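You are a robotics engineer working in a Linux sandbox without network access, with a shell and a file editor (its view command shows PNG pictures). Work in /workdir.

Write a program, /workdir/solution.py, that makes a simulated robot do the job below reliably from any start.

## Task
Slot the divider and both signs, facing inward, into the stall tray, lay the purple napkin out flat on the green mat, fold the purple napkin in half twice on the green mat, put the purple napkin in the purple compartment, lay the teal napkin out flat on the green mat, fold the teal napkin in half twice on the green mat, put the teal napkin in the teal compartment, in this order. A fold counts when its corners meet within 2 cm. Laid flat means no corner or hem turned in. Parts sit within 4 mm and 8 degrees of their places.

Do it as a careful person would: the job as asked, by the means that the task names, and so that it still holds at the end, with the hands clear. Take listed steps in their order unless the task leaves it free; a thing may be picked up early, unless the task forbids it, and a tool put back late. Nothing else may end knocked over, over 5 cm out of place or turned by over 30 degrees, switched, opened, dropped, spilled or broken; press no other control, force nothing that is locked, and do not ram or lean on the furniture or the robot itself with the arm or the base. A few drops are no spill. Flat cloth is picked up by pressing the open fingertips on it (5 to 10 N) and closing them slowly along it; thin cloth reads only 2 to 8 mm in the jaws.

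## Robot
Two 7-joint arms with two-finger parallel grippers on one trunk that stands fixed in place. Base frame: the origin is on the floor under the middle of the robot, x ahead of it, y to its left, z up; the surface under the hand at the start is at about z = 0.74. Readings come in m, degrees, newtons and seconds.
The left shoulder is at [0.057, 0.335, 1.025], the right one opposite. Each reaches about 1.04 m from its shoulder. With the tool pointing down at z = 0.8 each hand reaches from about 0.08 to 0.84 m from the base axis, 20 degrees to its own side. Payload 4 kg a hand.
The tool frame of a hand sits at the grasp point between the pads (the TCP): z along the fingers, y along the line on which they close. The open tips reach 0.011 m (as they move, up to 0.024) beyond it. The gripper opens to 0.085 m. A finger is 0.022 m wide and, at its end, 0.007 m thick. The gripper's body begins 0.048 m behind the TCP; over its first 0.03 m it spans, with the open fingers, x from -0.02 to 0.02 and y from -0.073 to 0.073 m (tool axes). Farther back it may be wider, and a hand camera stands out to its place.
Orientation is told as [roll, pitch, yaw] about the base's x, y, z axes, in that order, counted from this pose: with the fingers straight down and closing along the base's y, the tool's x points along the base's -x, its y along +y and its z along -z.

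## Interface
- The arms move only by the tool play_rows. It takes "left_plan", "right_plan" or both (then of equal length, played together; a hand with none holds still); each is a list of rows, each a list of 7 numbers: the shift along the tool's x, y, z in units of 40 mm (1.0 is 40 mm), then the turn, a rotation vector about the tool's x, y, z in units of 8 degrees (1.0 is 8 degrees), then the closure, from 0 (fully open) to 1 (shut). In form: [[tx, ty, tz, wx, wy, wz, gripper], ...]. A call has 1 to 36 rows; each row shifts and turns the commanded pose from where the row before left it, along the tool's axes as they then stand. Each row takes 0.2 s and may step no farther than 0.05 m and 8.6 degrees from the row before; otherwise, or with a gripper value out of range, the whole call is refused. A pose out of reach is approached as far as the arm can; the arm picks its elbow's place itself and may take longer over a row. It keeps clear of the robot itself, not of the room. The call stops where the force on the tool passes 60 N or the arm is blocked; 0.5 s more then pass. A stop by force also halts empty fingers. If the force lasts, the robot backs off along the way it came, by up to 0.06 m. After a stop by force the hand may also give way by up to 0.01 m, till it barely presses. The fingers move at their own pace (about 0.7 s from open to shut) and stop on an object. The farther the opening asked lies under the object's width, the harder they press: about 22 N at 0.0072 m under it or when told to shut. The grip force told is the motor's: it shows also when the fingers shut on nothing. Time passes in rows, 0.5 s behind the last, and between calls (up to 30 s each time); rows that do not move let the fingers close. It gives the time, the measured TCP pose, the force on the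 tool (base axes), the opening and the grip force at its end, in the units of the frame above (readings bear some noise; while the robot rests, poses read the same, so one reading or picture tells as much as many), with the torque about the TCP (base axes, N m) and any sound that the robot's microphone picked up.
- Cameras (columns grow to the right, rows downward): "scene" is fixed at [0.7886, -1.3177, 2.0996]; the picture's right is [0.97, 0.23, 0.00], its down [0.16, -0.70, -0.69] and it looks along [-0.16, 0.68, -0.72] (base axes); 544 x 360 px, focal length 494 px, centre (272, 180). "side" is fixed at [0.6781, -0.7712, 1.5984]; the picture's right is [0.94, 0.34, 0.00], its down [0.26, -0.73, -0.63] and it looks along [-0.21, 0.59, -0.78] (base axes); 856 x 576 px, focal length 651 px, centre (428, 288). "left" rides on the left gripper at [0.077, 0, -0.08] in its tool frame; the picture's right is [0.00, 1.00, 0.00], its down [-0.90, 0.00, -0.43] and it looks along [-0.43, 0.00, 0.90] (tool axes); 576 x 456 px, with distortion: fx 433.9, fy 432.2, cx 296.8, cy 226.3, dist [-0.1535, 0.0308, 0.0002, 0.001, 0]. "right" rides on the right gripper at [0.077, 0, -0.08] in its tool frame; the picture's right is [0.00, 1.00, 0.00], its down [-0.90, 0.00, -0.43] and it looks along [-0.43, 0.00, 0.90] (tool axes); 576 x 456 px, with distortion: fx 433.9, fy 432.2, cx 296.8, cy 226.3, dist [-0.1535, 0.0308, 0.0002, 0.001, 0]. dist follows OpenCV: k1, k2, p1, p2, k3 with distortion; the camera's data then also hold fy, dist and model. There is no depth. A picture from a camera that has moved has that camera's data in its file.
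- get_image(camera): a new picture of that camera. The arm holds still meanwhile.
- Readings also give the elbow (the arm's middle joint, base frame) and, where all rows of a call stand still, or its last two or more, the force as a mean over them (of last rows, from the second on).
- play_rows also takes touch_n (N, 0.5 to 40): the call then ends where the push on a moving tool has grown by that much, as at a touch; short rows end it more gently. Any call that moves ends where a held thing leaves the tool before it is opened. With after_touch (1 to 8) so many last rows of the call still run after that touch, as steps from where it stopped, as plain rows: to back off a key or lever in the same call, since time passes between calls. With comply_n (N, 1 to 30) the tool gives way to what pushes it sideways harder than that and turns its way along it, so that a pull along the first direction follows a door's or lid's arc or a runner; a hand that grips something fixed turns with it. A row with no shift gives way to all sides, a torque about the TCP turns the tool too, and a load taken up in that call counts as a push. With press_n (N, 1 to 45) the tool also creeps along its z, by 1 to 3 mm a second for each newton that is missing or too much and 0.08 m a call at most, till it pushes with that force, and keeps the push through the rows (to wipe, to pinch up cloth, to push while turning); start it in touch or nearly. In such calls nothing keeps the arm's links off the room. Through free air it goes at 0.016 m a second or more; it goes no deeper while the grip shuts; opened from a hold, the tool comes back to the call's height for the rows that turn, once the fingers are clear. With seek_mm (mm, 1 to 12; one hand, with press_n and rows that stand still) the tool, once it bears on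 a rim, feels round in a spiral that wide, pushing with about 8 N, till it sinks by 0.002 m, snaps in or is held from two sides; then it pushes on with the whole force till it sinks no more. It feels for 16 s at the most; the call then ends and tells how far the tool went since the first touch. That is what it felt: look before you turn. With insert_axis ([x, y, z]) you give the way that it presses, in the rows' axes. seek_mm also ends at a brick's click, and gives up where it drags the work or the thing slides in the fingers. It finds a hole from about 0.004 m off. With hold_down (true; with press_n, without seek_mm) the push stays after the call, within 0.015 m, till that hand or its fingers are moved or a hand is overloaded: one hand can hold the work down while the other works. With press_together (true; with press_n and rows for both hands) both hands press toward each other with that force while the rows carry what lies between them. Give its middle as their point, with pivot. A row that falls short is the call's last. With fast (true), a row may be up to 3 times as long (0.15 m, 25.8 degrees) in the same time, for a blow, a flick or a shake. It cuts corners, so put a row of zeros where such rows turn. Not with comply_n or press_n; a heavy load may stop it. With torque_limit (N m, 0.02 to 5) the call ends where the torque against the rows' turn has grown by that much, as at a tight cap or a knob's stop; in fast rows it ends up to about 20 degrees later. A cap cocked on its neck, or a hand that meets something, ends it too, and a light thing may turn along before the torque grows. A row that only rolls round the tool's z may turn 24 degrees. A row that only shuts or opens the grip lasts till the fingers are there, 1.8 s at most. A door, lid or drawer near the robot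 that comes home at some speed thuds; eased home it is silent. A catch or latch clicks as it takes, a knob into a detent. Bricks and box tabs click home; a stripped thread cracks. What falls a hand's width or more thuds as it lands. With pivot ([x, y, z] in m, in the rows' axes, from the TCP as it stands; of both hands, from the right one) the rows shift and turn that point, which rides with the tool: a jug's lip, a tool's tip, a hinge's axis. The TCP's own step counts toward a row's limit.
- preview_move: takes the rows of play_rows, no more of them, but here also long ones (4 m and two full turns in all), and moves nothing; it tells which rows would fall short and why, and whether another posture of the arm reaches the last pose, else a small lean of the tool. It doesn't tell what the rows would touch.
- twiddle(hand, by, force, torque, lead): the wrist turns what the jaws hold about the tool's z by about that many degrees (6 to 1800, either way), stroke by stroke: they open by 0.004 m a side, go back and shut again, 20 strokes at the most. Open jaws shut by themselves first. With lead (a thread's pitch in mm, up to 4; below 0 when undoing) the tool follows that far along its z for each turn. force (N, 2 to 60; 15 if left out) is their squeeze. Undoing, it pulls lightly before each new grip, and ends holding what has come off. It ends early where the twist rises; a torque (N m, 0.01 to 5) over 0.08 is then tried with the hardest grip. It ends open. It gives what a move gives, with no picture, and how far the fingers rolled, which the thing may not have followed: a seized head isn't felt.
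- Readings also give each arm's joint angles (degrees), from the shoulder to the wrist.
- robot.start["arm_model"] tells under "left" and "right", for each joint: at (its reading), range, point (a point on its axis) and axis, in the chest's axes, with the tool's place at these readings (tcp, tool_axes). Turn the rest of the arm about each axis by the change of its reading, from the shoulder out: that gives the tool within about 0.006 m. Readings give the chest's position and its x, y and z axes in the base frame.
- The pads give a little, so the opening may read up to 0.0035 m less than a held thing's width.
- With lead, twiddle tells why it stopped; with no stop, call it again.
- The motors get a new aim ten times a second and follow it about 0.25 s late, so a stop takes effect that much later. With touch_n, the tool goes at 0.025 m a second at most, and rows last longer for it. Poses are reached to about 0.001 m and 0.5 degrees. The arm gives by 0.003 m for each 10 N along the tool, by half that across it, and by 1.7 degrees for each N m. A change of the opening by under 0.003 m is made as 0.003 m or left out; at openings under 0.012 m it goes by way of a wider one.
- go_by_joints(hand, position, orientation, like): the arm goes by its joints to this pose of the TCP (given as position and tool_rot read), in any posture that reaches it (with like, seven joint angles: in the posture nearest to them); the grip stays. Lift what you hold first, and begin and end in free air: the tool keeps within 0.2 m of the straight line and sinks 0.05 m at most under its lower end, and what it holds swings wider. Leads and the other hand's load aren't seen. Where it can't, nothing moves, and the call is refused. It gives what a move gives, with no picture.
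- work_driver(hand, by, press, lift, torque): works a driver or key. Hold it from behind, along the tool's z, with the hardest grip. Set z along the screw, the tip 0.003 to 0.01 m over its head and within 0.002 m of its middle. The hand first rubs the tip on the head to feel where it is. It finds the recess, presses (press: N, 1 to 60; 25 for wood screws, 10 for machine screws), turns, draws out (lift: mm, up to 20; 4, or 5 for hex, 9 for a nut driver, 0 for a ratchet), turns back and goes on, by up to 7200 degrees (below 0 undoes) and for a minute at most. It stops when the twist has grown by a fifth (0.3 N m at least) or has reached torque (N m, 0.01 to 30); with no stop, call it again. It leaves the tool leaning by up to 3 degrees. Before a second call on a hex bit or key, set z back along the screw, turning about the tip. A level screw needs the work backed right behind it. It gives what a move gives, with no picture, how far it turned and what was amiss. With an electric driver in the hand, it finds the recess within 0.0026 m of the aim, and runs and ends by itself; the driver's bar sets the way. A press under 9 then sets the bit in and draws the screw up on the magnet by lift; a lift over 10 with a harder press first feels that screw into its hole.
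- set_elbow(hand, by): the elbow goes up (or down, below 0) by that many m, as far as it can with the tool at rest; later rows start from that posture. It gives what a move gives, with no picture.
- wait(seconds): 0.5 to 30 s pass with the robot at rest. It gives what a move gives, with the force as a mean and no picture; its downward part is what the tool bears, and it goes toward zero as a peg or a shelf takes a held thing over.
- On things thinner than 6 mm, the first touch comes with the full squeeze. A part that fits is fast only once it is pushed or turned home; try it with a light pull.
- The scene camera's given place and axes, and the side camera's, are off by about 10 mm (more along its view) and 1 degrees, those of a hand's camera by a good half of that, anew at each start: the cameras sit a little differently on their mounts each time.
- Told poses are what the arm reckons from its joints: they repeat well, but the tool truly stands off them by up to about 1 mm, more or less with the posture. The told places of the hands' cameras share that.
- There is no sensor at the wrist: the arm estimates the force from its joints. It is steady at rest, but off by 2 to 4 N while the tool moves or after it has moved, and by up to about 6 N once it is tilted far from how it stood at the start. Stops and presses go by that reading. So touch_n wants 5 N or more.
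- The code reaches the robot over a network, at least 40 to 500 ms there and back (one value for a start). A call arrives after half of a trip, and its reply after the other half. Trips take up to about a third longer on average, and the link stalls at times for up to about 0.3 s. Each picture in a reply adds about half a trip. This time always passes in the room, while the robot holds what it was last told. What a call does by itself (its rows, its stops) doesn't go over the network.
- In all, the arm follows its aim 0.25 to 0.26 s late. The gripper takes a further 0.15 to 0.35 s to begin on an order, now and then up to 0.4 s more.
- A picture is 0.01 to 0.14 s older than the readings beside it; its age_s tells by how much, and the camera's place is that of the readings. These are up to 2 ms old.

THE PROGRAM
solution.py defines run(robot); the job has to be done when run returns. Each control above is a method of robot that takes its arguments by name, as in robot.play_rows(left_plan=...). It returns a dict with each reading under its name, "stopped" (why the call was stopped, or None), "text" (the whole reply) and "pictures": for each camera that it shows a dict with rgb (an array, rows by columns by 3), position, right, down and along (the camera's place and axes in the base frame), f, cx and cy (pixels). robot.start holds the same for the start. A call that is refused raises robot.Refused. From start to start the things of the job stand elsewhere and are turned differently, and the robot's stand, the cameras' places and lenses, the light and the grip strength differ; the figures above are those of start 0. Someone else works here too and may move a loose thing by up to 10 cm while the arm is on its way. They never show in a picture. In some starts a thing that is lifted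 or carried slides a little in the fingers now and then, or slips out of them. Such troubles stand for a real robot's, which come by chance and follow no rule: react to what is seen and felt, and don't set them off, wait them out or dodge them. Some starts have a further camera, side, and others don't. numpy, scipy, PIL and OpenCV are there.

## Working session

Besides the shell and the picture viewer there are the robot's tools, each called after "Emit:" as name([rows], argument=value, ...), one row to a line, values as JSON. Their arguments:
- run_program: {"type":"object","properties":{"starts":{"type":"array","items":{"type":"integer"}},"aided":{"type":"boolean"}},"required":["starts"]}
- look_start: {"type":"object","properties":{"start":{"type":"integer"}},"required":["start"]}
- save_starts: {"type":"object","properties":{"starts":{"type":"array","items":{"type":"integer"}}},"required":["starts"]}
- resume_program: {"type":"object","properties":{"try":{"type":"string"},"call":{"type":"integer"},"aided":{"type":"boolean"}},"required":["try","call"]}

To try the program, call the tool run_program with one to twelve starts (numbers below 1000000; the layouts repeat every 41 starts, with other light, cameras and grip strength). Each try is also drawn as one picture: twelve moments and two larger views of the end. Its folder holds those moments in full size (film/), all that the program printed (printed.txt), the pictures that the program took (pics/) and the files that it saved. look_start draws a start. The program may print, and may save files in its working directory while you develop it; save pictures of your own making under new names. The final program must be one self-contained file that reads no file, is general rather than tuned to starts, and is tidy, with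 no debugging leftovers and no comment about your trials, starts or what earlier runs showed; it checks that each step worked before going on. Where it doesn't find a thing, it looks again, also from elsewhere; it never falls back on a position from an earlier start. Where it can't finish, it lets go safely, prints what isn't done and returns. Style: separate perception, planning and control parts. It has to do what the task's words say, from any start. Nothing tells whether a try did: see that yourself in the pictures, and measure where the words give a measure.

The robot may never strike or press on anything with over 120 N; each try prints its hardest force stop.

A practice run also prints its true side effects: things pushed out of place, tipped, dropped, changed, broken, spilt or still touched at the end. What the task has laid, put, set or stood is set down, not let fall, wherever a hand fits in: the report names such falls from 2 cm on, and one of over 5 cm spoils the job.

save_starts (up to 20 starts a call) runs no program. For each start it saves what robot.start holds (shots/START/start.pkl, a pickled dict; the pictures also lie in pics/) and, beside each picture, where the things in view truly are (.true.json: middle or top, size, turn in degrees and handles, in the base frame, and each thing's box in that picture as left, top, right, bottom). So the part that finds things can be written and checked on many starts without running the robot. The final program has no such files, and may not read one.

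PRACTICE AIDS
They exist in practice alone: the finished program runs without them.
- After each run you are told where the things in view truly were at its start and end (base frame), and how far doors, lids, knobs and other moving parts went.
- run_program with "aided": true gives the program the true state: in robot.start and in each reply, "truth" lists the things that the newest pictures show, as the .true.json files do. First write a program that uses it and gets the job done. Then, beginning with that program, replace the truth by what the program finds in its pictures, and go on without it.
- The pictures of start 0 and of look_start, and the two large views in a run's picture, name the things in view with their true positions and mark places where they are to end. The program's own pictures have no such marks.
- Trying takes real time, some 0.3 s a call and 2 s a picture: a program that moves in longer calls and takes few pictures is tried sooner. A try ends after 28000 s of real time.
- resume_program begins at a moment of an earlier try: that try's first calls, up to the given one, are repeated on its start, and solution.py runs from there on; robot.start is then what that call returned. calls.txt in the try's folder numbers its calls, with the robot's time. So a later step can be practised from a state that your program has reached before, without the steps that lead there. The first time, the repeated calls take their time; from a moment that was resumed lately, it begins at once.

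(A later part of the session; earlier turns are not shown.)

```bash
cd /workdir && cat src/a_head.py src/c_plan.py src/d_control.py
```

```text
"""Fit out the stall tray, fold both napkins on the mat and put each in its compartment.

The file has four parts: perception (pictures to places), planning (places to tool
paths), control (tool paths to robot calls) and the job, which chains and checks them.
Lengths are in metres and angles in degrees, in the base frame unless said otherwise.
"""
from dataclasses import dataclass, replace
from functools import partial

import cv2
import numpy as np
from scipy.ndimage import gaussian_filter1d
from scipy.optimize import least_squares
from scipy.spatial.transform import Rotation

# ======================================================================================
# Shapes of the things and of the robot
# ======================================================================================

TABLE = 0.74
MAT_SIZE = (0.36, 0.44)
MAT_GRID = 0.05
NAPKIN = 0.28

# The tray's own x runs from the purple end to the sign rail.
TRAY_SIZE = (0.406, 0.196)
TRAY_INSIDE = (-0.197, 0.179, 0.092)
TRAY_FLOOR = 0.745
TRAY_RIM = 0.774
FELT_SIZE = (0.1766, 0.168)
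FELT_X = {"purple": -0.1062, "teal": 0.0888}
COMPARTMENT_X = {"purple": -0.104, "teal": 0.086}

# The block in which the parts stand at first; its own x runs from the signs to the divider.
BLOCK_SIZE = (0.076, 0.2)
BLOCK_TOP = 0.76


@dataclass(frozen=True)
class Part:
    """An upright board. Its size is thickness, length and height; places are those of its foot's middle."""
    name: str
    size: tuple
    stand: tuple
    seat: tuple

    @property
    def corners(self):
        return np.array([[x, y, z] for x in (-0.5, 0.5) for y in (-0.5, 0.5) for z in (0, 1)]) * self.size


DIVIDER = Part("divider", (0.004, 0.183, 0.044), (0.022, 0.0, 0.745), (-0.009, 0.0, TRAY_FLOOR))
SIGNS = tuple(Part(name, (0.002, 0.072, 0.06), (-0.022, y, 0.746), (0.194, y, 0.76))
              for name, y in (("first sign", -0.048), ("second sign", 0.048)))

HANDS = ("left", "right")
SIDE = {"left": 1, "right": -1}
FINGERS_DOWN = np.diag([-1.0, 1.0, -1.0])
FULL_OPENING = 0.085
FINGER_WIDTH = 0.022
FINGER_THICKNESS = 0.007
CAMERA_PLACE = np.array([0.077, 0.0, -0.08])
CAMERA_TILT = 25.5

X, Y, Z = np.eye(3)


class Trouble(Exception):
    """A step did not work."""


def turn_about_z(degrees):
    return Rotation.from_euler("z", degrees, degrees=True).as_matrix()


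def tip_reach(opening):
    """How far the fingertips reach beyond the TCP at this opening."""
    return 0.024 - 0.0125 * (opening / FULL_OPENING) ** 3


@dataclass(frozen=True)
class Place:
    """Where a thing lies on the table and how it is turned."""
    x: float
    y: float
    yaw: float = 0.0

    @property
    def axes(self):
        return turn_about_z(self.yaw)

    def at(self, x=0.0, y=0.0, z=TABLE):
        return self.to_base(np.array([x, y, z]))

    def to_base(self, points):
        return points @ self.axes.T + [self.x, self.y, 0.0]

    def to_own(self, points):
        return (points - np.array([self.x, self.y, 0.0])) @ self.axes

    def shifted(self, x=0.0, y=0.0):
        return Place(*self.at(x, y)[:2], self.yaw)

    def distance(self, other):
        return float(np.hypot(self.x - other.x, self.y - other.y))


# ======================================================================================
# Planning
# ======================================================================================

UPRIGHT = np.zeros(3)
SHOULDERS = {hand: np.array([0.06, 0.335 * SIDE[hand], 1.025]) for hand in HANDS}
WRIST_BEHIND_TCP = 0.31
ARM_LENGTH = 0.72
TRAVEL_HEIGHT = 0.87


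def tool_axes(yaw, lean):
    return Rotation.from_rotvec(np.cross(Z, lean), degrees=True).as_matrix() @ turn_about_z(yaw) @ FINGERS_DOWN


@dataclass(frozen=True)
class Pose:
    """A hand's state. The wrist leans toward `lean`, by as many degrees as that vector is long."""
    point: np.ndarray
    yaw: float
    lean: np.ndarray
    opening: float

    @staticmethod
    def placing(in_tool, at, yaw, lean=UPRIGHT, opening=FULL_OPENING):
        """The pose that brings a point of the tool frame to a place."""
        return Pose(at - tool_axes(yaw, lean) @ in_tool, yaw, lean, opening)

    @staticmethod
    def tips_at(at, yaw, lean=UPRIGHT, opening=FULL_OPENING):
        return Pose.placing(tip_reach(opening) * Z, at, yaw, lean, opening)

    @staticmethod
    def from_axes(point, axes, opening):
        up = -axes[:, 2]
        lean = up * [1, 1, 0] / max(np.hypot(*up[:2]), 1e-9) * np.degrees(np.arccos(min(up[2], 1.0)))
        turn = axes.T @ tool_axes(0.0, lean)
        return Pose(point, float(np.degrees(np.arctan2(turn[1, 0], turn[0, 0])) % 360), lean, opening)

    @property
    def axes(self):
        return tool_axes(self.yaw, self.lean)

    @property
    def tips(self):
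        return self.point + self.axes[:, 2] * tip_reach(self.opening)

    def moved(self, shift):
        return replace(self, point=self.point + shift)

    def raised_to(self, z):
        return self.moved(Z * max(0.0, z - self.point[2]))

    def opened(self, opening):
        return replace(self, opening=opening)

    def toward(self, other, share):
        return Pose(*(a + (b - a) * share for a, b in
                      ((self.point, other.point), (self.yaw, other.yaw), (self.lean, other.lean))), other.opening)


def in_reach(hand, pose):
    return np.linalg.norm(pose.point - WRIST_BEHIND_TCP * pose.axes[:, 2] - SHOULDERS[hand]) <= ARM_LENGTH


def rest_pose(hand, mat):
    """Out of the other hand's way and of the scene camera's view."""
    y = max(mat.y, 0.05) + 0.41 if hand == "left" else min(mat.y, 0.0) - 0.5
    return Pose(np.array([0.36, y, 1.05]), 270.0 if hand == "left" else 180.0, UPRIGHT, FULL_OPENING)


def elbow_up_posture(hand, pose, outward=0.0):
    """Rough joint angles that leave the wrist free to turn either way, with the elbow swung outward by that angle."""
    offset = pose.point - SHOULDERS[hand]
    bearing = np.degrees(np.arctan2(offset[1], offset[0]))
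    return [-SIDE[hand] * bearing - 0.6 * outward, 15.0 + outward, -outward, 92.0, 0.6 * outward, 73.0,
            -SIDE[hand] * (pose.yaw - 180 - bearing) - 0.5 * outward]


def view_pose(hand, target, distance, yaw, opening=FULL_OPENING):
    """Puts the target in the middle of what the fingers leave free of the picture; None if out of reach."""
    spot = CAMERA_PLACE + distance * np.array([-0.31, 0.0, 0.95])
    homeward = (SHOULDERS[hand] - target) * [1, 1, 0]
    for angle in range(0, 33, 4):
        pose = Pose.placing(spot, target, yaw, angle * homeward / np.linalg.norm(homeward), opening)
        if in_reach(hand, pose):
            return pose
    return None


def search_spots(near):
    """Places to look down on, which together cover the table's working area; the nearest first."""
    spots = [Place(x, y) for x in (0.42, 0.68) for y in np.arange(-0.5, 0.6, 0.25)]
    return sorted(spots, key=near.distance)


# ---- The divider and the signs -------------------------------------------------------

PART_YAW = {"left": 90.0, "right": 270.0}
PART_OPENING = 0.024
GRIP_DEPTH = 0.02


@dataclass(frozen=True)
class Grip:
    """A hold on an upright part's upper edge. The wrist leans in the part's plane, toward its own y."""
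    part: Part
    hand: str
    lean: float
    slid: float = 0.0

    def in_tool(self, points):
        """Where points of the part, counted from its foot, lie in the tool frame."""
        tips = (self.part.size[2] - GRIP_DEPTH + self.slid) * Z
        return tip_reach(0.0) * Z + (points - tips) @ tool_axes(PART_YAW[self.hand], self.lean * Y)

    def pose(self, place, foot, tilt=0.0, opening=0.0):
        """The pose for the part's foot at this point of the place's frame, its +y end lowered by `tilt`."""
        return Pose.placing(self.in_tool(np.zeros(3)), place.at(*foot), place.yaw + PART_YAW[self.hand],
                            (self.lean + tilt) * place.axes[:, 1], opening)


def choose_grip(part, block, tray):
    """The most upright grip with which one hand reaches both the part's stand and its seat."""
    for angle in range(0, 45, 4):
        for hand in ("right", "left"):
            grip = Grip(part, hand, angle * SIDE[hand])
            ends = (grip.pose(block, part.stand), grip.pose(tray, part.seat))
            if all(in_reach(hand, pose.moved(0.06 * Z)) for pose in ends):
                return grip
    raise Trouble(f"no hand reaches both the {part.name} and its seat")


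# ---- The napkins ---------------------------------------------------------------------

DRAG_INSET = 0.01
DRAG_LEAN = 4.0
PINCH_SPREAD = 0.118
CLOTH_RELEASE = 0.014


@dataclass(frozen=True)
class Drag:
    """Open fingertips pressed on a napkin just inside its leading hem, and where they take it."""
    start: Pose
    end: Pose


def fold_place(mat):
    """Where a napkin is laid out: on the mat, as near as may be to the middle between the shoulders."""
    return mat.shifted(-0.01, -np.clip(mat.y, -0.05, 0.06))


def next_drag(napkin, goal):
    """The next straight pull toward the goal, first into its lane and then along it; None once there."""
    x, y, _ = goal.to_own(napkin.at())
    if abs(x) < 0.014 and abs(y) < 0.02 and abs(napkin.yaw - goal.yaw) < 4:
        return None
    if abs(x) > max(0.014, min(0.045, 0.3 * abs(y))):
        lead, yaw = -np.sign(x) * X, 180.0
        end = goal.shifted(np.sign(x) * min(0.022, 0.1 * abs(y)), y)
    else:
        lead, yaw, end = (-Y if y > 0 else Y), 270.0, goal
    poses = (Pose.tips_at(place.at(*lead[:2] * (NAPKIN / 2 - DRAG_INSET)), place.yaw + yaw, -DRAG_LEAN * place.axes @ lead)
             for place in (napkin, end))
    return Drag(*poses)


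def hanging_length(opening):
    """How far half a napkin hangs below fingertips that have gathered this much of it."""
    return NAPKIN / 2 - opening / 2 + 0.006


def fold_path(pinch, offset, start, way, yaw, lean):
    """From a pinch on the middle line: lift till both halves hang, then lay them down by trailing their hems.

    `offset` is this hand's place along the crease; the ramp begins over `start` and runs along `way`.
    """
    length = hanging_length(pinch.opening)

    def pose(along, height, angle=lean, opening=0.0):
        return Pose.tips_at(start + offset + along * way + height * Z, yaw, angle * way, opening)

    lift = [pinch.opened(0.0).moved(Z * (TABLE + length + 0.046 - pinch.point[2]))]
    over = [pose(0.0, length + 0.022)] * 3
    ramp = [pose(0.0, length + 0.008), pose(0.13, length - 0.04), pose(0.24, 0.008)]
    leave = [pose(0.24, 0.008, opening=CLOTH_RELEASE), pose(0.265, 0.012, opening=CLOTH_RELEASE)]
    rise = [pose(0.27, 0.04, lean / 2, CLOTH_RELEASE), pose(0.265, 0.13, 0.0, CLOTH_RELEASE)]
    return lift, over, ramp, leave, rise


def stow_path(pinch, tray, colour):
    """From a pinch by the second crease: lift, come in over the compartment's near wall and lay the packet down."""
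    def pose(y, height, opening=0.0):
        return Pose.tips_at(tray.at(COMPARTMENT_X[colour] - 0.002, y, TABLE + height), tray.yaw + 180,
                            -25 * tray.axes[:, 1], opening)

    lift = [pinch.opened(0.0).moved(Z * (TABLE + 0.174 - pinch.point[2]))]
    over = [pose(0.14, 0.13)]
    ramp = [pose(0.07, 0.115), pose(0.02, 0.06), pose(-0.031, 0.04), pose(-0.046, 0.014)]
    down = pose(-0.046, 0.014, CLOTH_RELEASE)
    return lift, over, ramp, [down, down.moved(-0.045 * down.axes[:, 2])]

# ======================================================================================
# Control
# ======================================================================================

ROWS_PER_CALL = 36
SHIFT_UNIT = 0.04
TURN_UNIT = 8.0
BUMP_FORCE = 25.0
EMPTY_WIDTH = 0.0012
LEAST_YAW = {"left": -30.0, "right": 30.0}


class Dropped(Trouble):
    """What a hand carried is no longer between its fingers."""


class Arms:
    """Moves the hands through poses and keeps the latest readings."""

    def __init__(self, robot):
        self.robot, self.readings = robot, robot.start
        self.openings = {hand: min(self.width(hand), FULL_OPENING) for hand in HANDS}

    def pose(self, hand):
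        axes = Rotation.from_euler("xyz", self.readings[f"{hand}_tool_rot"], degrees=True).as_matrix() @ FINGERS_DOWN
        pose = Pose.from_axes(np.array(self.readings[f"{hand}_position"]), axes, self.openings[hand])
        return replace(pose, yaw=(pose.yaw - LEAST_YAW[hand]) % 360 + LEAST_YAW[hand])

    def width(self, hand):
        return self.readings[f"{hand}_grip_width"]

    def force(self, hand):
        return float(np.linalg.norm(self.readings[f"{hand}_wrist_force"]))

    def holds(self, hand):
        return self.openings[hand] == 0.0 and self.width(hand) > EMPTY_WIDTH

    def reset_posture(self, hand, pose, outward=0.0):
        like = elbow_up_posture(hand, pose, outward)
        for _ in range(2):
            self.readings = self.robot.go_by_joints(
                hand=hand, position=pose.point.tolist(), orientation=[0.0, 0.0, (pose.yaw + 180) % 360 - 180],
                like=[float(angle) for angle in like])
            if np.abs(np.array(self.readings[f"{hand}_joint angles"]) - like).max() < 45:
                return

    def move(self, paths, step=0.04, **options):
        """Take hands through their lists of poses, in step with each other. Tells whether a touch ended it."""
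        hands = list(paths)
        steps = self._in_steps(paths, step)
        for _ in range(len(steps) + 3):
            self._play(hands, steps[:ROWS_PER_CALL], options)
            played = min(len(steps), ROWS_PER_CALL)
            if self.readings["stopped"]:
                if "touch_n" in options or "seek_mm" in options:
                    return True
                if max(map(self.force, hands)) > BUMP_FORCE + options.get("press_n", 0):
                    raise Trouble("a hand has run into something")
                played = self._nearest_step(hands, steps[:played]) + 1
            steps = steps[played:]
            if not steps:
                break
        for hand in hands:
            miss = self.pose(hand).point - paths[hand][-1].point
            if np.linalg.norm(miss[:2] if "press_n" in options else miss) > 0.015:
                raise Trouble(f"the {hand} hand does not get to where it is sent")
        return False

    def go(self, hand, *poses, **options):
        return self.move({hand: list(poses)}, **options)

    def travel(self, targets, height=TRAVEL_HEIGHT):
        """Go to poses by way of a height at which the fingers clear all that stands on the table."""
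        paths = {}
        for hand, pose in targets.items():
            paths[hand] = [self.pose(hand).raised_to(height), pose.raised_to(height), pose]
        self.move(paths)

    def stay(self, hands, rows=1, opening=None, **options):
        paths = {hand: [self.pose(hand).opened(self.openings[hand] if opening is None else opening)] * rows
                 for hand in hands}
        return self.move(paths, **options)

    def shift(self, hands, shift, **options):
        return self.move({hand: [self.pose(hand).moved(shift)] for hand in hands}, **options)

    def press_on_table(self, poses, force):
        """From a little above, set the fingertips down at these poses and press."""
        self.move({hand: [pose.moved(height * Z) for height in (0.03, 0.018, 0.008, 0.004)] for hand, pose in poses.items()})
        self.stay(poses, 5, press_n=force)

    def pinch(self, hands, force, pace):
        """Shut the pressed fingertips along the cloth, by `pace` in each row."""
        openings = list(np.arange(self.openings[hands[0]] - pace, 0.003, -pace)) + [0.0] * 4
        self.move({hand: [self.pose(hand)] * 2 + [self.pose(hand).opened(w) for w in openings] for hand in hands},
                  press_n=force)

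    def drag(self, hand, end, force):
        """Slide the pressed fingertips over the table to this pose."""
        here = self.pose(hand)
        self.go(hand, *[here] * 3, end.moved(Z * (here.point[2] - end.point[2])), step=0.012, press_n=force)

    def _in_steps(self, paths, step):
        steps, before = [], [self.pose(hand) for hand in paths]
        for poses in zip(*paths.values()):
            count = max(max(np.linalg.norm(b.point - a.point) / step,
                            (abs(b.yaw - a.yaw) + np.linalg.norm(b.lean - a.lean)) / TURN_UNIT)
                        for a, b in zip(before, poses))
            count = max(1, int(np.ceil(count)))
            steps += [[a.toward(b, (i + 1) / count) for a, b in zip(before, poses)] for i in range(count)]
            before = poses
        return steps

    def _play(self, hands, steps, options):
        plans = {}
        for hand, poses in zip(hands, zip(*steps)):
            before, rows = self.pose(hand), []
            for pose in poses:
                shift = before.axes.T @ (pose.point - before.point) / SHIFT_UNIT
                turn = Rotation.from_matrix(before.axes.T @ pose.axes).as_rotvec(degrees=True) / TURN_UNIT
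                rows.append([float(v) for v in (*shift, *turn, 1 - pose.opening / FULL_OPENING)])
                before = pose
            plans[f"{hand}_plan"] = rows
            self.openings[hand] = before.opening
        self.readings = self.robot.play_rows(**plans, **options)

    def _nearest_step(self, hands, steps):
        """Where in its steps a call was cut short."""
        gaps = [sum(np.linalg.norm(pose.point - self.pose(hand).point) + abs(pose.opening - self.width(hand))
                    + np.linalg.norm(pose.axes - self.pose(hand).axes) * 0.1
                    for hand, pose in zip(hands, poses)) for poses in steps]
        return int(np.argmin(gaps))


class Cameras:
    """Takes pictures and applies what has been learnt about each camera."""

    def __init__(self, robot):
        self.robot = robot
        self.fixed = [name for name in ("scene", "side") if name in robot.start["pictures"]]
        self.mounts, self.casts, self.loads = {}, {}, {}

    def picture(self, name):
        data = self.robot.get_image(camera=name)["pictures"][name]
        picture = Picture(data, self.mounts.get(name, np.zeros(6)), self.casts.get(name, np.zeros(3)))
        if name in HANDS:
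            picture.hide_fingers()
        if name in self.loads:
            picture.hide(picture.from_tool(self.loads[name]))
        return picture
```

```bash
cd /workdir && cat src/e_job.py src/z_dev.py
```

```text
# ======================================================================================
# The job
# ======================================================================================

WORK_AREA = Place(0.5, 0.05)
WORK_SPAN = (1.0, 1.7)
CARRY_HEIGHT = 0.83


class Bench:
    """The robot at the table, with what it last saw of the things on it."""

    def __init__(self, robot):
        self.arms, self.cameras = Arms(robot), Cameras(robot)
        self.mat, self.tray, self.block = WORK_AREA, None, None
        self.divided = False

    def set_up(self):
        self.mat = find_mat(self.cameras.picture("scene"), WORK_AREA, WORK_SPAN) or WORK_AREA
        for hand in sorted(HANDS, key=lambda h: -SIDE[h] * self.arms.pose(h).point[1]):
            self.arms.reset_posture(hand, rest_pose(hand, self.mat))
        for hand in HANDS:
            self._calibrate(hand)

    def _calibrate(self, hand):
        for _ in range(2):
            self.mat, _ = self.locate("mat", hand, self.mat, find_mat, lambda _, rough: rough, 270.0, 0.48)
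            middle, pictures = self.mat.at(0.0, 0.04 * SIDE[hand], 1.0), []
            poses = [Pose(middle, yaw, UPRIGHT, FULL_OPENING) for yaw in (270.0, 180.0, 90.0)]
            for pose in poses + [Pose(self.mat.at(0.0, -0.06, 0.86), 90.0, UPRIGHT, FULL_OPENING)]:
                self.arms.go(hand, pose, pose)
                pictures.append(self.cameras.picture(hand))
            found = calibrate(pictures[:-1], pictures[-1], self.mat, self.arms.width(hand))
            if found:
                self.cameras.mounts[hand], self.mat = found
                self.cameras.casts[hand] = colour_cast(pictures[1], self.mat)
                return
        raise Trouble(f"the {hand} camera's pictures of the mat do not agree")

    def rest(self, *hands):
        for hand in hands:
            pose = rest_pose(hand, self.mat).opened(0.0 if self.arms.holds(hand) else FULL_OPENING)
            if np.linalg.norm(self.arms.pose(hand).point - pose.point) > 0.05:
                self.arms.travel({hand: pose})

    def look(self, hand, target, yaw, distance):
        """A picture from above the target, with the other hand out of the way; None if out of reach."""
        pose = view_pose(hand, target, distance, yaw, 0.0 if self.arms.holds(hand) else FULL_OPENING)
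        if pose is None:
            return None
        self.rest(*(other for other in HANDS if other != hand))
        self.arms.travel({hand: pose})
        return self.cameras.picture(hand)

    def locate(self, name, hand, guess, find, fit, yaw, distance, aside=0.0):
        """A thing's exact place and a picture of it. Follows it if it has been moved, and searches if it is lost."""
        for lead in self._leads(guess, find):
            for attempt in range(3):
                picture = self.look(hand, lead.at(aside), lead.yaw + yaw, distance + 0.02 * attempt)
                rough = picture and find(picture, lead, (0.7, 0.7))
                if not rough:
                    break
                place = rough.distance(lead) < 0.03 and fit(picture, rough)
                if place:
                    return place, picture
                lead = rough
        raise Trouble(f"the {name} is not to be found")

    def _leads(self, guess, find):
        """Rough places: the last known one, then what the fixed cameras show, then what the hands see from high up."""
        if guess:
            yield guess
        for name in self.cameras.fixed:
            yield from filter(None, [find(self.cameras.picture(name), WORK_AREA, WORK_SPAN)])
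        for spot in search_spots(guess or self.mat):
            hand = "left" if spot.y > 0.1 else "right"
            picture = self.look(hand, spot.at(), 270.0, 0.5)
            yield from filter(None, [picture and find(picture, spot, (0.9, 0.9))])

    def locate_tray(self, hand):
        self.tray, picture = self.locate("tray", hand, self.tray, find_tray, partial(fit_tray, divided=self.divided),
                                         PART_YAW[hand], 0.34, aside=0.08)
        return picture

    def locate_block(self, hand):
        self.block, _ = self.locate("block of parts", hand, self.block, find_block, fit_block, PART_YAW[hand], 0.33)


class Fitter:
    """Takes the divider and the signs from the block to their seats in the tray."""

    def __init__(self, bench):
        self.bench, self.arms, self.cameras = bench, bench.arms, bench.cameras

    def fit(self, part):
        bench = self.bench
        if bench.block is None:
            bench.locate_tray("right")
            bench.locate_block("right")
        grip = self._take(part)
        for _ in range(4):
            if (self._slot_divider if part is DIVIDER else self._slot_sign)(grip):
                break
            self.arms.shift([grip.hand], 0.04 * Z, step=0.01)
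            self._check_held(grip)
            bench.locate_tray(grip.hand)
        else:
            raise Trouble(f"the {part.name} does not go into its slot")
        self._release(grip)
        bench.divided = True
        self._check_seat(grip)

    def _take(self, part):
        bench, arms = self.bench, self.arms
        for _ in range(4):
            hand = choose_grip(part, bench.block, bench.tray).hand
            bench.locate_tray(hand)
            bench.locate_block(hand)
            grip = choose_grip(part, bench.block, bench.tray)
            if grip.hand != hand:
                continue
            pose = grip.pose(bench.block, part.stand, opening=PART_OPENING)
            arms.travel({hand: pose.moved(0.05 * Z)})
            picture = self.cameras.picture(hand)
            if not still_there(picture, block_marks(picture, bench.block), bench.block):
                continue
            arms.go(hand, pose.moved(0.028 * Z))
            if not arms.go(hand, pose, step=0.005, touch_n=10):
                arms.go(hand, pose)
                arms.stay([hand], opening=0.0)
                arms.stay([hand], 2)
                if arms.holds(hand) and arms.width(hand) < part.size[0] + 0.003:
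                    arms.shift([hand], 0.02 * Z, step=0.007)
                    self.cameras.loads[hand] = grip.in_tool(part.corners)
                    return grip
                arms.stay([hand], opening=PART_OPENING)
            arms.shift([hand], 0.05 * Z, step=0.015)
        raise Trouble(f"the {part.name} cannot be gripped")

    def _hover(self, grip, foot, tilt=0.0):
        """Bring the part's foot to this point over the tray; tells whether the tray is still there."""
        tray = self.bench.tray
        pose = grip.pose(tray, foot, tilt)
        self.arms.travel({grip.hand: pose}, height=grip.pose(tray, (0.0, 0.0, CARRY_HEIGHT)).point[2])
        self.arms.go(grip.hand, pose)
        self._check_held(grip)
        picture = self.cameras.picture(grip.hand)
        return still_there(picture, felt_marks(picture, tray, self.bench.divided), tray)

    def _check_held(self, grip):
        if not self.arms.holds(grip.hand):
            raise Dropped(f"the {grip.part.name} has slipped out of the fingers")

    def _lower(self, grip, foot, tilt=0.0, force=8):
        """Go down by feel; gives how far short of that foot point the part has stopped."""
        pose = grip.pose(self.bench.tray, foot, tilt)
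        self._check_held(grip)
        self.arms.go(grip.hand, pose, step=0.004, touch_n=force)
        self._check_held(grip)
        return self.arms.pose(grip.hand).point[2] - pose.point[2]

    def _slot_divider(self, grip):
        """Tilted, one lower corner goes into its channel first; the other follows once it is clear of its wall."""
        x, tilt, tray = DIVIDER.seat[0], 3.5, self.bench.tray
        if not self._hover(grip, (x, -0.002, TRAY_RIM + 0.025), tilt):
            return False
        short = self._lower(grip, (x, -0.002, TRAY_RIM - 0.002), tilt)
        if short > 0.002:
            grip = replace(grip, slid=short + 0.003)
        self.arms.go(grip.hand, *(grip.pose(tray, (x, y, TRAY_RIM - 0.002), tilt) for y in (-0.002, 0.002)), step=0.004)
        if self._lower(grip, (x, 0.002, TRAY_RIM - 0.011), tilt, force=10) > 0.003:
            return False
        self.arms.go(grip.hand, grip.pose(tray, (x, 0.001, TRAY_RIM - 0.012)), step=0.004)
        return self._lower(grip, (x, 0.0005, TRAY_FLOOR - 0.005), force=12) < 0.012

    def _slot_sign(self, grip):
        x, y, z = grip.part.seat
        if not self._hover(grip, (x, y, TRAY_RIM + 0.02)):
            return False
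        if self._lower(grip, (x, y, z - 0.004)) < 0.014:
            return True
        before = self.arms.pose(grip.hand)
        self.arms.stay([grip.hand], 2, press_n=10, seek_mm=4, insert_axis=(before.axes.T @ -Z).tolist())
        self._check_held(grip)
        return before.point[2] - self.arms.pose(grip.hand).point[2] > 0.007

    def _release(self, grip):
        self.arms.stay([grip.hand], 1, opening=0.02)
        self.arms.stay([grip.hand], 1)
        self.arms.shift([grip.hand], 0.06 * Z, step=0.02)
        del self.cameras.loads[grip.hand]

    def _check_seat(self, grip):
        bench, part = self.bench, grip.part
        for _ in range(2):
            picture = bench.locate_tray(grip.hand)
            offset = divider_rise(picture, bench.tray) if part is DIVIDER else sign_offset(picture, bench.tray, part.seat)
            if offset is not None and np.abs(offset).max() < 0.006:
                return
        raise Trouble(f"the {part.name} is not seen in its seat")


class Folder:
    """Lays one napkin out, folds it twice and puts it away."""

    def __init__(self, bench, colour):
        self.bench, self.arms, self.cameras, self.colour = bench, bench.arms, bench.cameras, colour
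        self.napkin = self.packet = None

    # ---- Laying out

    def lay_out(self):
        for _ in range(6):
            self._look_at_napkin()
            drag = next_drag(self.napkin, fold_place(self.bench.mat))
            if drag is None:
                return
            self.arms.travel({"left": drag.start.moved(0.04 * Z)})
            if self._undisturbed("left"):
                self.arms.press_on_table({"left": drag.start}, 8.5)
                self.arms.drag("left", drag.end, 8.5)
                self.arms.shift(["left"], 0.06 * Z)
                shift = drag.end.tips - drag.start.tips
                self.napkin = Place(self.napkin.x + shift[0], self.napkin.y + shift[1], self.bench.mat.yaw)
        raise Trouble(f"the {self.colour} napkin does not come to lie on the mat")

    def _find(self, picture, around, span):
        return find_napkin(picture, self.colour, self.bench.tray, around, span)

    def _look_at_napkin(self):
        self.napkin, picture = self.bench.locate(f"{self.colour} napkin", "left", self.napkin, self._find,
                                                 partial(fit_napkin, colour=self.colour), 270.0, 0.42)
        if hem_stray(picture, self.colour, self.napkin) > 0.012:
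            raise Trouble(f"the {self.colour} napkin does not lie flat")

    def _undisturbed(self, hand):
        return still_there(self.cameras.picture(hand), hem_marks(self.colour), self.napkin)

    # ---- Folding

    def fold_once(self):
        pinches = self._pinch_middle_line()
        goal = fold_place(self.bench.mat)
        start, way = goal.at(-0.17), self.napkin.axes[:, 0]
        self._lay_down({hand: fold_path(pinch, SIDE[hand] * PINCH_SPREAD * self.napkin.axes[:, 1], start, way, pinch.yaw, 22)
                        for hand, pinch in pinches.items()})
        self._look_at_packet(goal)
        self._check_packet((NAPKIN / 2, NAPKIN))

    def _pinch_middle_line(self):
        arms = self.arms
        for _ in range(3):
            spots = {hand: self.napkin.at(0.0, SIDE[hand] * PINCH_SPREAD) for hand in HANDS}
            yaws = {hand: self.napkin.yaw + 180 + 90 * SIDE[hand] for hand in HANDS}
            for hand in HANDS:
                arms.travel({hand: Pose(spots[hand] + [0, 0.03 * SIDE[hand], 0.19], yaws[hand], UPRIGHT, FULL_OPENING)})
                spots[hand] = midline_point(self.cameras.picture(hand), self.colour, self.napkin, SIDE[hand] * PINCH_SPREAD)
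            pinches = {hand: Pose.tips_at(spots[hand], yaws[hand], opening=FIRST_PINCH[0]) for hand in HANDS}
            arms.move({hand: [pose.moved(0.04 * Z)] for hand, pose in pinches.items()})
            if all(self._undisturbed(hand) for hand in HANDS):
                break
            self.lay_out()
        else:
            raise Trouble(f"the {self.colour} napkin does not stay in place")
        for opening in FIRST_PINCH:
            pinches = {hand: Pose.tips_at(spots[hand], yaws[hand], opening=opening) for hand in HANDS}
            arms.press_on_table(pinches, 12)
            arms.pinch(HANDS, 12, pace=FULL_OPENING)
            if all(arms.holds(hand) for hand in HANDS):
                return pinches
            arms.stay(HANDS, opening=CLOTH_RELEASE)
            arms.shift(HANDS, 0.035 * Z, step=0.02)
        raise Trouble(f"the {self.colour} napkin cannot be pinched up")

    def fold_twice(self):
        place, mat = self.packet.place, self.bench.mat
        x = self.packet.span_x(0.0)[0] + 0.055
        y = np.mean(self.packet.span_y(x - 0.025)) + SECOND_BIAS
        pinch = Pose.tips_at(place.at(x, y), place.yaw + 180, opening=SECOND_PINCH)
        self._pinch(pinch, pace=0.012)
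        self._lay_down({"right": fold_path(pinch, np.zeros(3), mat.at(0.03, 0.17), -mat.axes[:, 1], mat.yaw + 180, 30)})
        self._look_at_packet(mat.shifted(0.04, -0.01))
        self._check_packet((NAPKIN / 2, NAPKIN / 2))

    def _pinch(self, pose, pace):
        self.arms.travel({"right": pose.moved(0.04 * Z)})
        self.arms.press_on_table({"right": pose}, 10)
        self.arms.pinch(["right"], 10, pace)
        if not self.arms.holds("right"):
            raise Trouble(f"the folded {self.colour} napkin cannot be pinched up")

    def _lay_down(self, paths):
        """Play each hand's stages together, checking the hold until the fingers open."""
        for stage, step in enumerate((0.015, 0.02, 0.012, 0.007, 0.03)[:len(paths["right"])]):
            self.arms.move({hand: path[stage] for hand, path in paths.items()}, step=step)
            if stage < 2 and not all(self.arms.holds(hand) for hand in paths):
                raise Dropped(f"the {self.colour} napkin has slipped out of the fingers")

    def _look_at_packet(self, around):
        for _ in range(3):
            picture = self.bench.look("right", around.at(), 180.0, 0.31)
            self.packet = packet_on_mat(picture, self.colour, self.bench.tray, around)
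            if self.packet.whole:
                return
            around = Place(*self.packet.middle[:2], around.yaw)
        raise Trouble(f"the folded {self.colour} napkin cannot be made out")

    def _check_packet(self, size):
        spans = np.array([np.ptp(self.packet.span_x(0.0)), np.ptp(self.packet.span_y(-0.03))])
        if np.any(spans > np.array(size) + 0.015) or np.any(spans < np.array(size) - 0.04):
            raise Trouble(f"the {self.colour} napkin's corners do not meet")

    # ---- Putting away

    def put_away(self):
        bench = self.bench
        bench.locate_tray("right")
        self._look_at_packet(self.packet.place)
        place = self.packet.place
        x = self.packet.span_x(0.03)[0] + 0.062
        pinch = Pose.tips_at(place.at(x, self.packet.span_y(x)[0] + STOW_INSET), place.yaw + 180, opening=0.04)
        self._pinch(pinch, pace=0.006)
        self._lay_down({"right": stow_path(pinch, bench.tray, self.colour)})
        picture = bench.look("right", bench.tray.at(COMPARTMENT_X[self.colour]), 180.0, 0.3)
        if packet_in_tray(picture, self.colour, bench.tray).area < 0.008:
            raise Trouble(f"the {self.colour} napkin is not seen in its compartment")


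FIRST_PINCH = (0.030, 0.056, 0.085)
SECOND_PINCH = 0.057
SECOND_BIAS = 0.001
STOW_INSET = 0.008


def let_go(bench):
    """Set down whatever is held by feel, open the fingers and take the hands clear."""
    arms = bench.arms
    for hand in HANDS:
        if arms.holds(hand):
            arms.shift([hand], (TABLE + 0.03 - arms.pose(hand).point[2]) * Z, step=0.005, touch_n=6)
            arms.stay([hand], opening=PART_OPENING)
    bench.rest(*HANDS)


def run(robot):
    bench = Bench(robot)
    fitter = Fitter(bench)
    steps = [("find the things on the table", bench.set_up)]
    steps += [(f"slot the {part.name} into the tray", partial(fitter.fit, part)) for part in (DIVIDER, *SIGNS)]
    for colour in COMPARTMENT_X:
        folder = Folder(bench, colour)
        steps += [(f"lay the {colour} napkin out on the mat", folder.lay_out),
                  (f"fold the {colour} napkin in half", folder.fold_once),
                  (f"fold the {colour} napkin in half again", folder.fold_twice),
                  (f"put the {colour} napkin in its compartment", folder.put_away)]
    try:
        while steps:
            steps[0][1]()
            steps.pop(0)
    except (Trouble, robot.Refused) as trouble:
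        print(f"Stopped: {trouble}. Not done: {'; '.join(name for name, _ in steps)}.")
    try:
        let_go(bench)
    except (Trouble, robot.Refused) as trouble:
        print(f"The hands are not clear: {trouble}.")

# ---------------- development hook ----------------
import os, pickle, traceback, inspect, time
np.set_printoptions(suppress=True, precision=1, linewidth=200)
class D: r=None; last={}; truth=[]; n=0; start=0; pic=None; tag=''; seen={}
def log(*a):
    with open('log.txt','a') as f: f.write('[%3.0f] '%D.last.get('clock',0)+' '.join(str(x) for x in a)+'\n')
class Proxy:
    def __init__(s,r): s.r=r; s.start=r.start; s.Refused=r.Refused; D.last=r.start; s.note(r.start)
    def note(s,o):
        if 'clock' in o: D.last=o
        if o.get('truth'):
            for t in o['truth']: D.seen[t['name']]=[]
            for t in o['truth']: D.seen[t['name']].append(t)
    def __getattr__(s,k):
        def f(**kw):
            o=getattr(s.r,k)(**kw); s.note(o); D.n+=1
            if k=='get_image':
                c=kw['camera']; who=[fr.function for fr in inspect.stack(0)[2:7]]; who=[w for w in who if w not in('w','f','g','locate','look','<genexpr>')][0].strip('_')
                D.pic='%03d_%s_%s'%(D.n,c[0:2],who); d=dict(o['pictures'][c])
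                pickle.dump((d,o.get('truth'),{x:D.last[x] for x in D.last if x not in('pictures','truth','text','arm_model')},D.bench.cameras.mounts.get(c),D.bench.cameras.casts.get(c),D.tag),open(D.pic+'.pkl','wb')); cv2.imwrite(D.pic+'.png',d['rgb'][...,::-1])
            elif o['stopped'] and 'changed by' not in o['stopped']: log('   stop',D.n,o['stopped'][:70])
            if 'out of reach' in o['text']: log('   REACH',D.n,[fr.function for fr in inspect.stack(0)[3:5]],o['text'][max(0,o['text'].find('out of reach')-60):][:200].replace('\n',' '))
            return o
        return f
def true(name,near=None):
    t=D.seen.get(name)
    if t: return t[0] if near is None else min(t,key=lambda t:np.linalg.norm(np.array(t['centre'][:2])-near[:2]))
def true_place(name):
    if name=='block':
        sg=[t for t in D.seen.get('stall sign',[]) if abs(t['foot_top_z'][0]-0.746)<0.002 and t['tilt']<5]
        if not sg: return None
        t=max(sg,key=lambda t:t['centre'][1]); return Place(*t['centre'][:2],t['yaw']+90).shifted(0.022,-0.048)
    t=true(name)
    if not t: return None
    if 'napkin' in name:
        k=np.array(t['own_corners'])[:,:2]; d=k[3]-k[0]+k[2]-k[1]; return Place(*k.mean(0),np.degrees(np.arctan2(d[1],d[0])))
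    return Place(*t.get('centre',t.get('top'))[:2],(t['yaw']+180)%180-90)
def perr(p,t): return None if p is None else 'n/a' if t is None else np.array([(p.x-t.x)*1000,(p.y-t.y)*1000,p.yaw-t.yaw])
def wrap(name,after,cls=None):
    g=getattr(cls,name) if cls else globals()[name]
    def w(*a,**k):
        r=g(*a,**k); o=after(r,*a,**k); return r if o is None else o[0]
    setattr(cls,name,w) if cls else globals().__setitem__(name,w)
def watch(fn,name,tol,quiet):
    def after(r,*a,**k):
        n=name or (k.get('colour') or [x for x in a if isinstance(x,str)][0])+' napkin'; t=true_place(n); e=perr(r,t)
        bad=r is None or (t is not None and np.hypot(*e[:2])>tol)
        if bad or not quiet: log('  ',fn,D.pic[:6],e,'BAD' if bad else '')
        if bad and HELP and t is not None and not quiet: return (t,)
    wrap(fn,after)
def corners(c):
    t=true(c+' napkin')
    if not t: return ''
    k=np.array(t['own_corners']); Dm=np.linalg.norm(k[:,None]-k[None],axis=2)*1000; d=np.sort(Dm[np.triu_indices(4,1)])
    return ' '.join('(%d,%d,%d)'%(*((p[:2]-k[:,:2].mean(0))*1000),p[2]*1000-740) for p in k)+' top %d open %.2f'%(t['top_z']*1000-740,t['lies_open'])+' GAP %d'%(d[-1] if d[-1]<200 else d[1])
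def hooks():
    watch('find_mat','green mat',60,1); watch('find_tray','stall tray',50,1); watch('find_block','block',50,1); watch('find_napkin',None,50,1)
    watch('fit_tray','stall tray',3,0); watch('fit_block','block',3,0); watch('fit_napkin',None,6,0)
    wrap('calibrate',lambda r,*a:log('cal',r and (r[0][:3]*1000,np.degrees(r[0][3:]),perr(r[1],true_place('green mat')))))
    for fn in('sign_offset','divider_rise','hem_stray'):
        wrap(fn,lambda r,*a,fn=fn:(log('  ',fn,D.pic[:6],None if r is None else np.round(r*1000,1)),((np.zeros(2) if fn!='hem_stray' else 0,) if HELP else None))[1])
    for fn in('still_there',):
        wrap(fn,lambda r,*a,fn=fn:None if r else log('  ',fn,D.pic[:6],'NO'))
    wrap('midline_point',lambda r,p,c,n,y:log('   mid',true_place(c+' napkin') and np.round(true_place(c+' napkin').to_own(r)[0]*1000,1)))
    wrap('_lower',lambda r,s,g,foot,*a,**k:log('   lower to %.0f short %.1f'%(foot[2]*1000,r*1000),D.last[g.hand+'_wrist_force']),Fitter)
    def held(r,s,g,foot,*a):
        t=true('plywood divider' if g.part is DIVIDER else 'stall sign',s.arms.pose(g.hand).point); T=true_place('stall tray')
        if t and T: log('   over',g.hand,g.lean,(T.to_own(np.array(t['centre']))-foot-Z*g.part.size[2]/2)*1000,'tilt',t['tilt'])
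    wrap('_hover',held,Fitter)
    def seat(r,s,part):
        T=true_place('stall tray'); t=true('plywood divider' if part is DIVIDER else 'stall sign',s.bench.tray.at(*part.seat))
        if t and T: log('SEAT',part.name,(T.to_own(np.array(t['centre']))-part.seat-Z*part.size[2]/2)*1000,t['yaw'],t['tilt'])
    wrap('fit',seat,Fitter)
    wrap('pinch',lambda r,s,h,*a,**k:log('   pinch',[s.width(x) for x in h]),Arms)
    for fn in('lay_out','fold_once','fold_twice','put_away'):
        def make(fn):
            g=getattr(Folder,fn)
            def w(s):
                D.tag=s.colour+' '+fn
                try: g(s)
                finally: log(fn.upper(),s.colour,corners(s.colour),*(('span',np.array([np.ptp(s.packet.span_x(0.0)),np.ptp(s.packet.span_y(-0.03))])*1000,'yaw %.1f'%s.packet.place.yaw) if s.packet and 'fold' in fn else ()))
            setattr(Folder,fn,w)
        make(fn)
    wrap('packet_in_tray',lambda r,*a:log('   in tray area',round(r.area,4)))
    wrap('__init__',lambda r,s,robot:setattr(D,'bench',s),Bench)
_run=run
def run(robot):
    hooks(); t=time.time(); D.start=int(os.getcwd().split('start')[-1].split('_')[0])
    try: variant(robot); _run(Proxy(robot))
    except Exception: log(traceback.format_exc()[-900:])
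    log('END real %.0f'%(time.time()-t))
```

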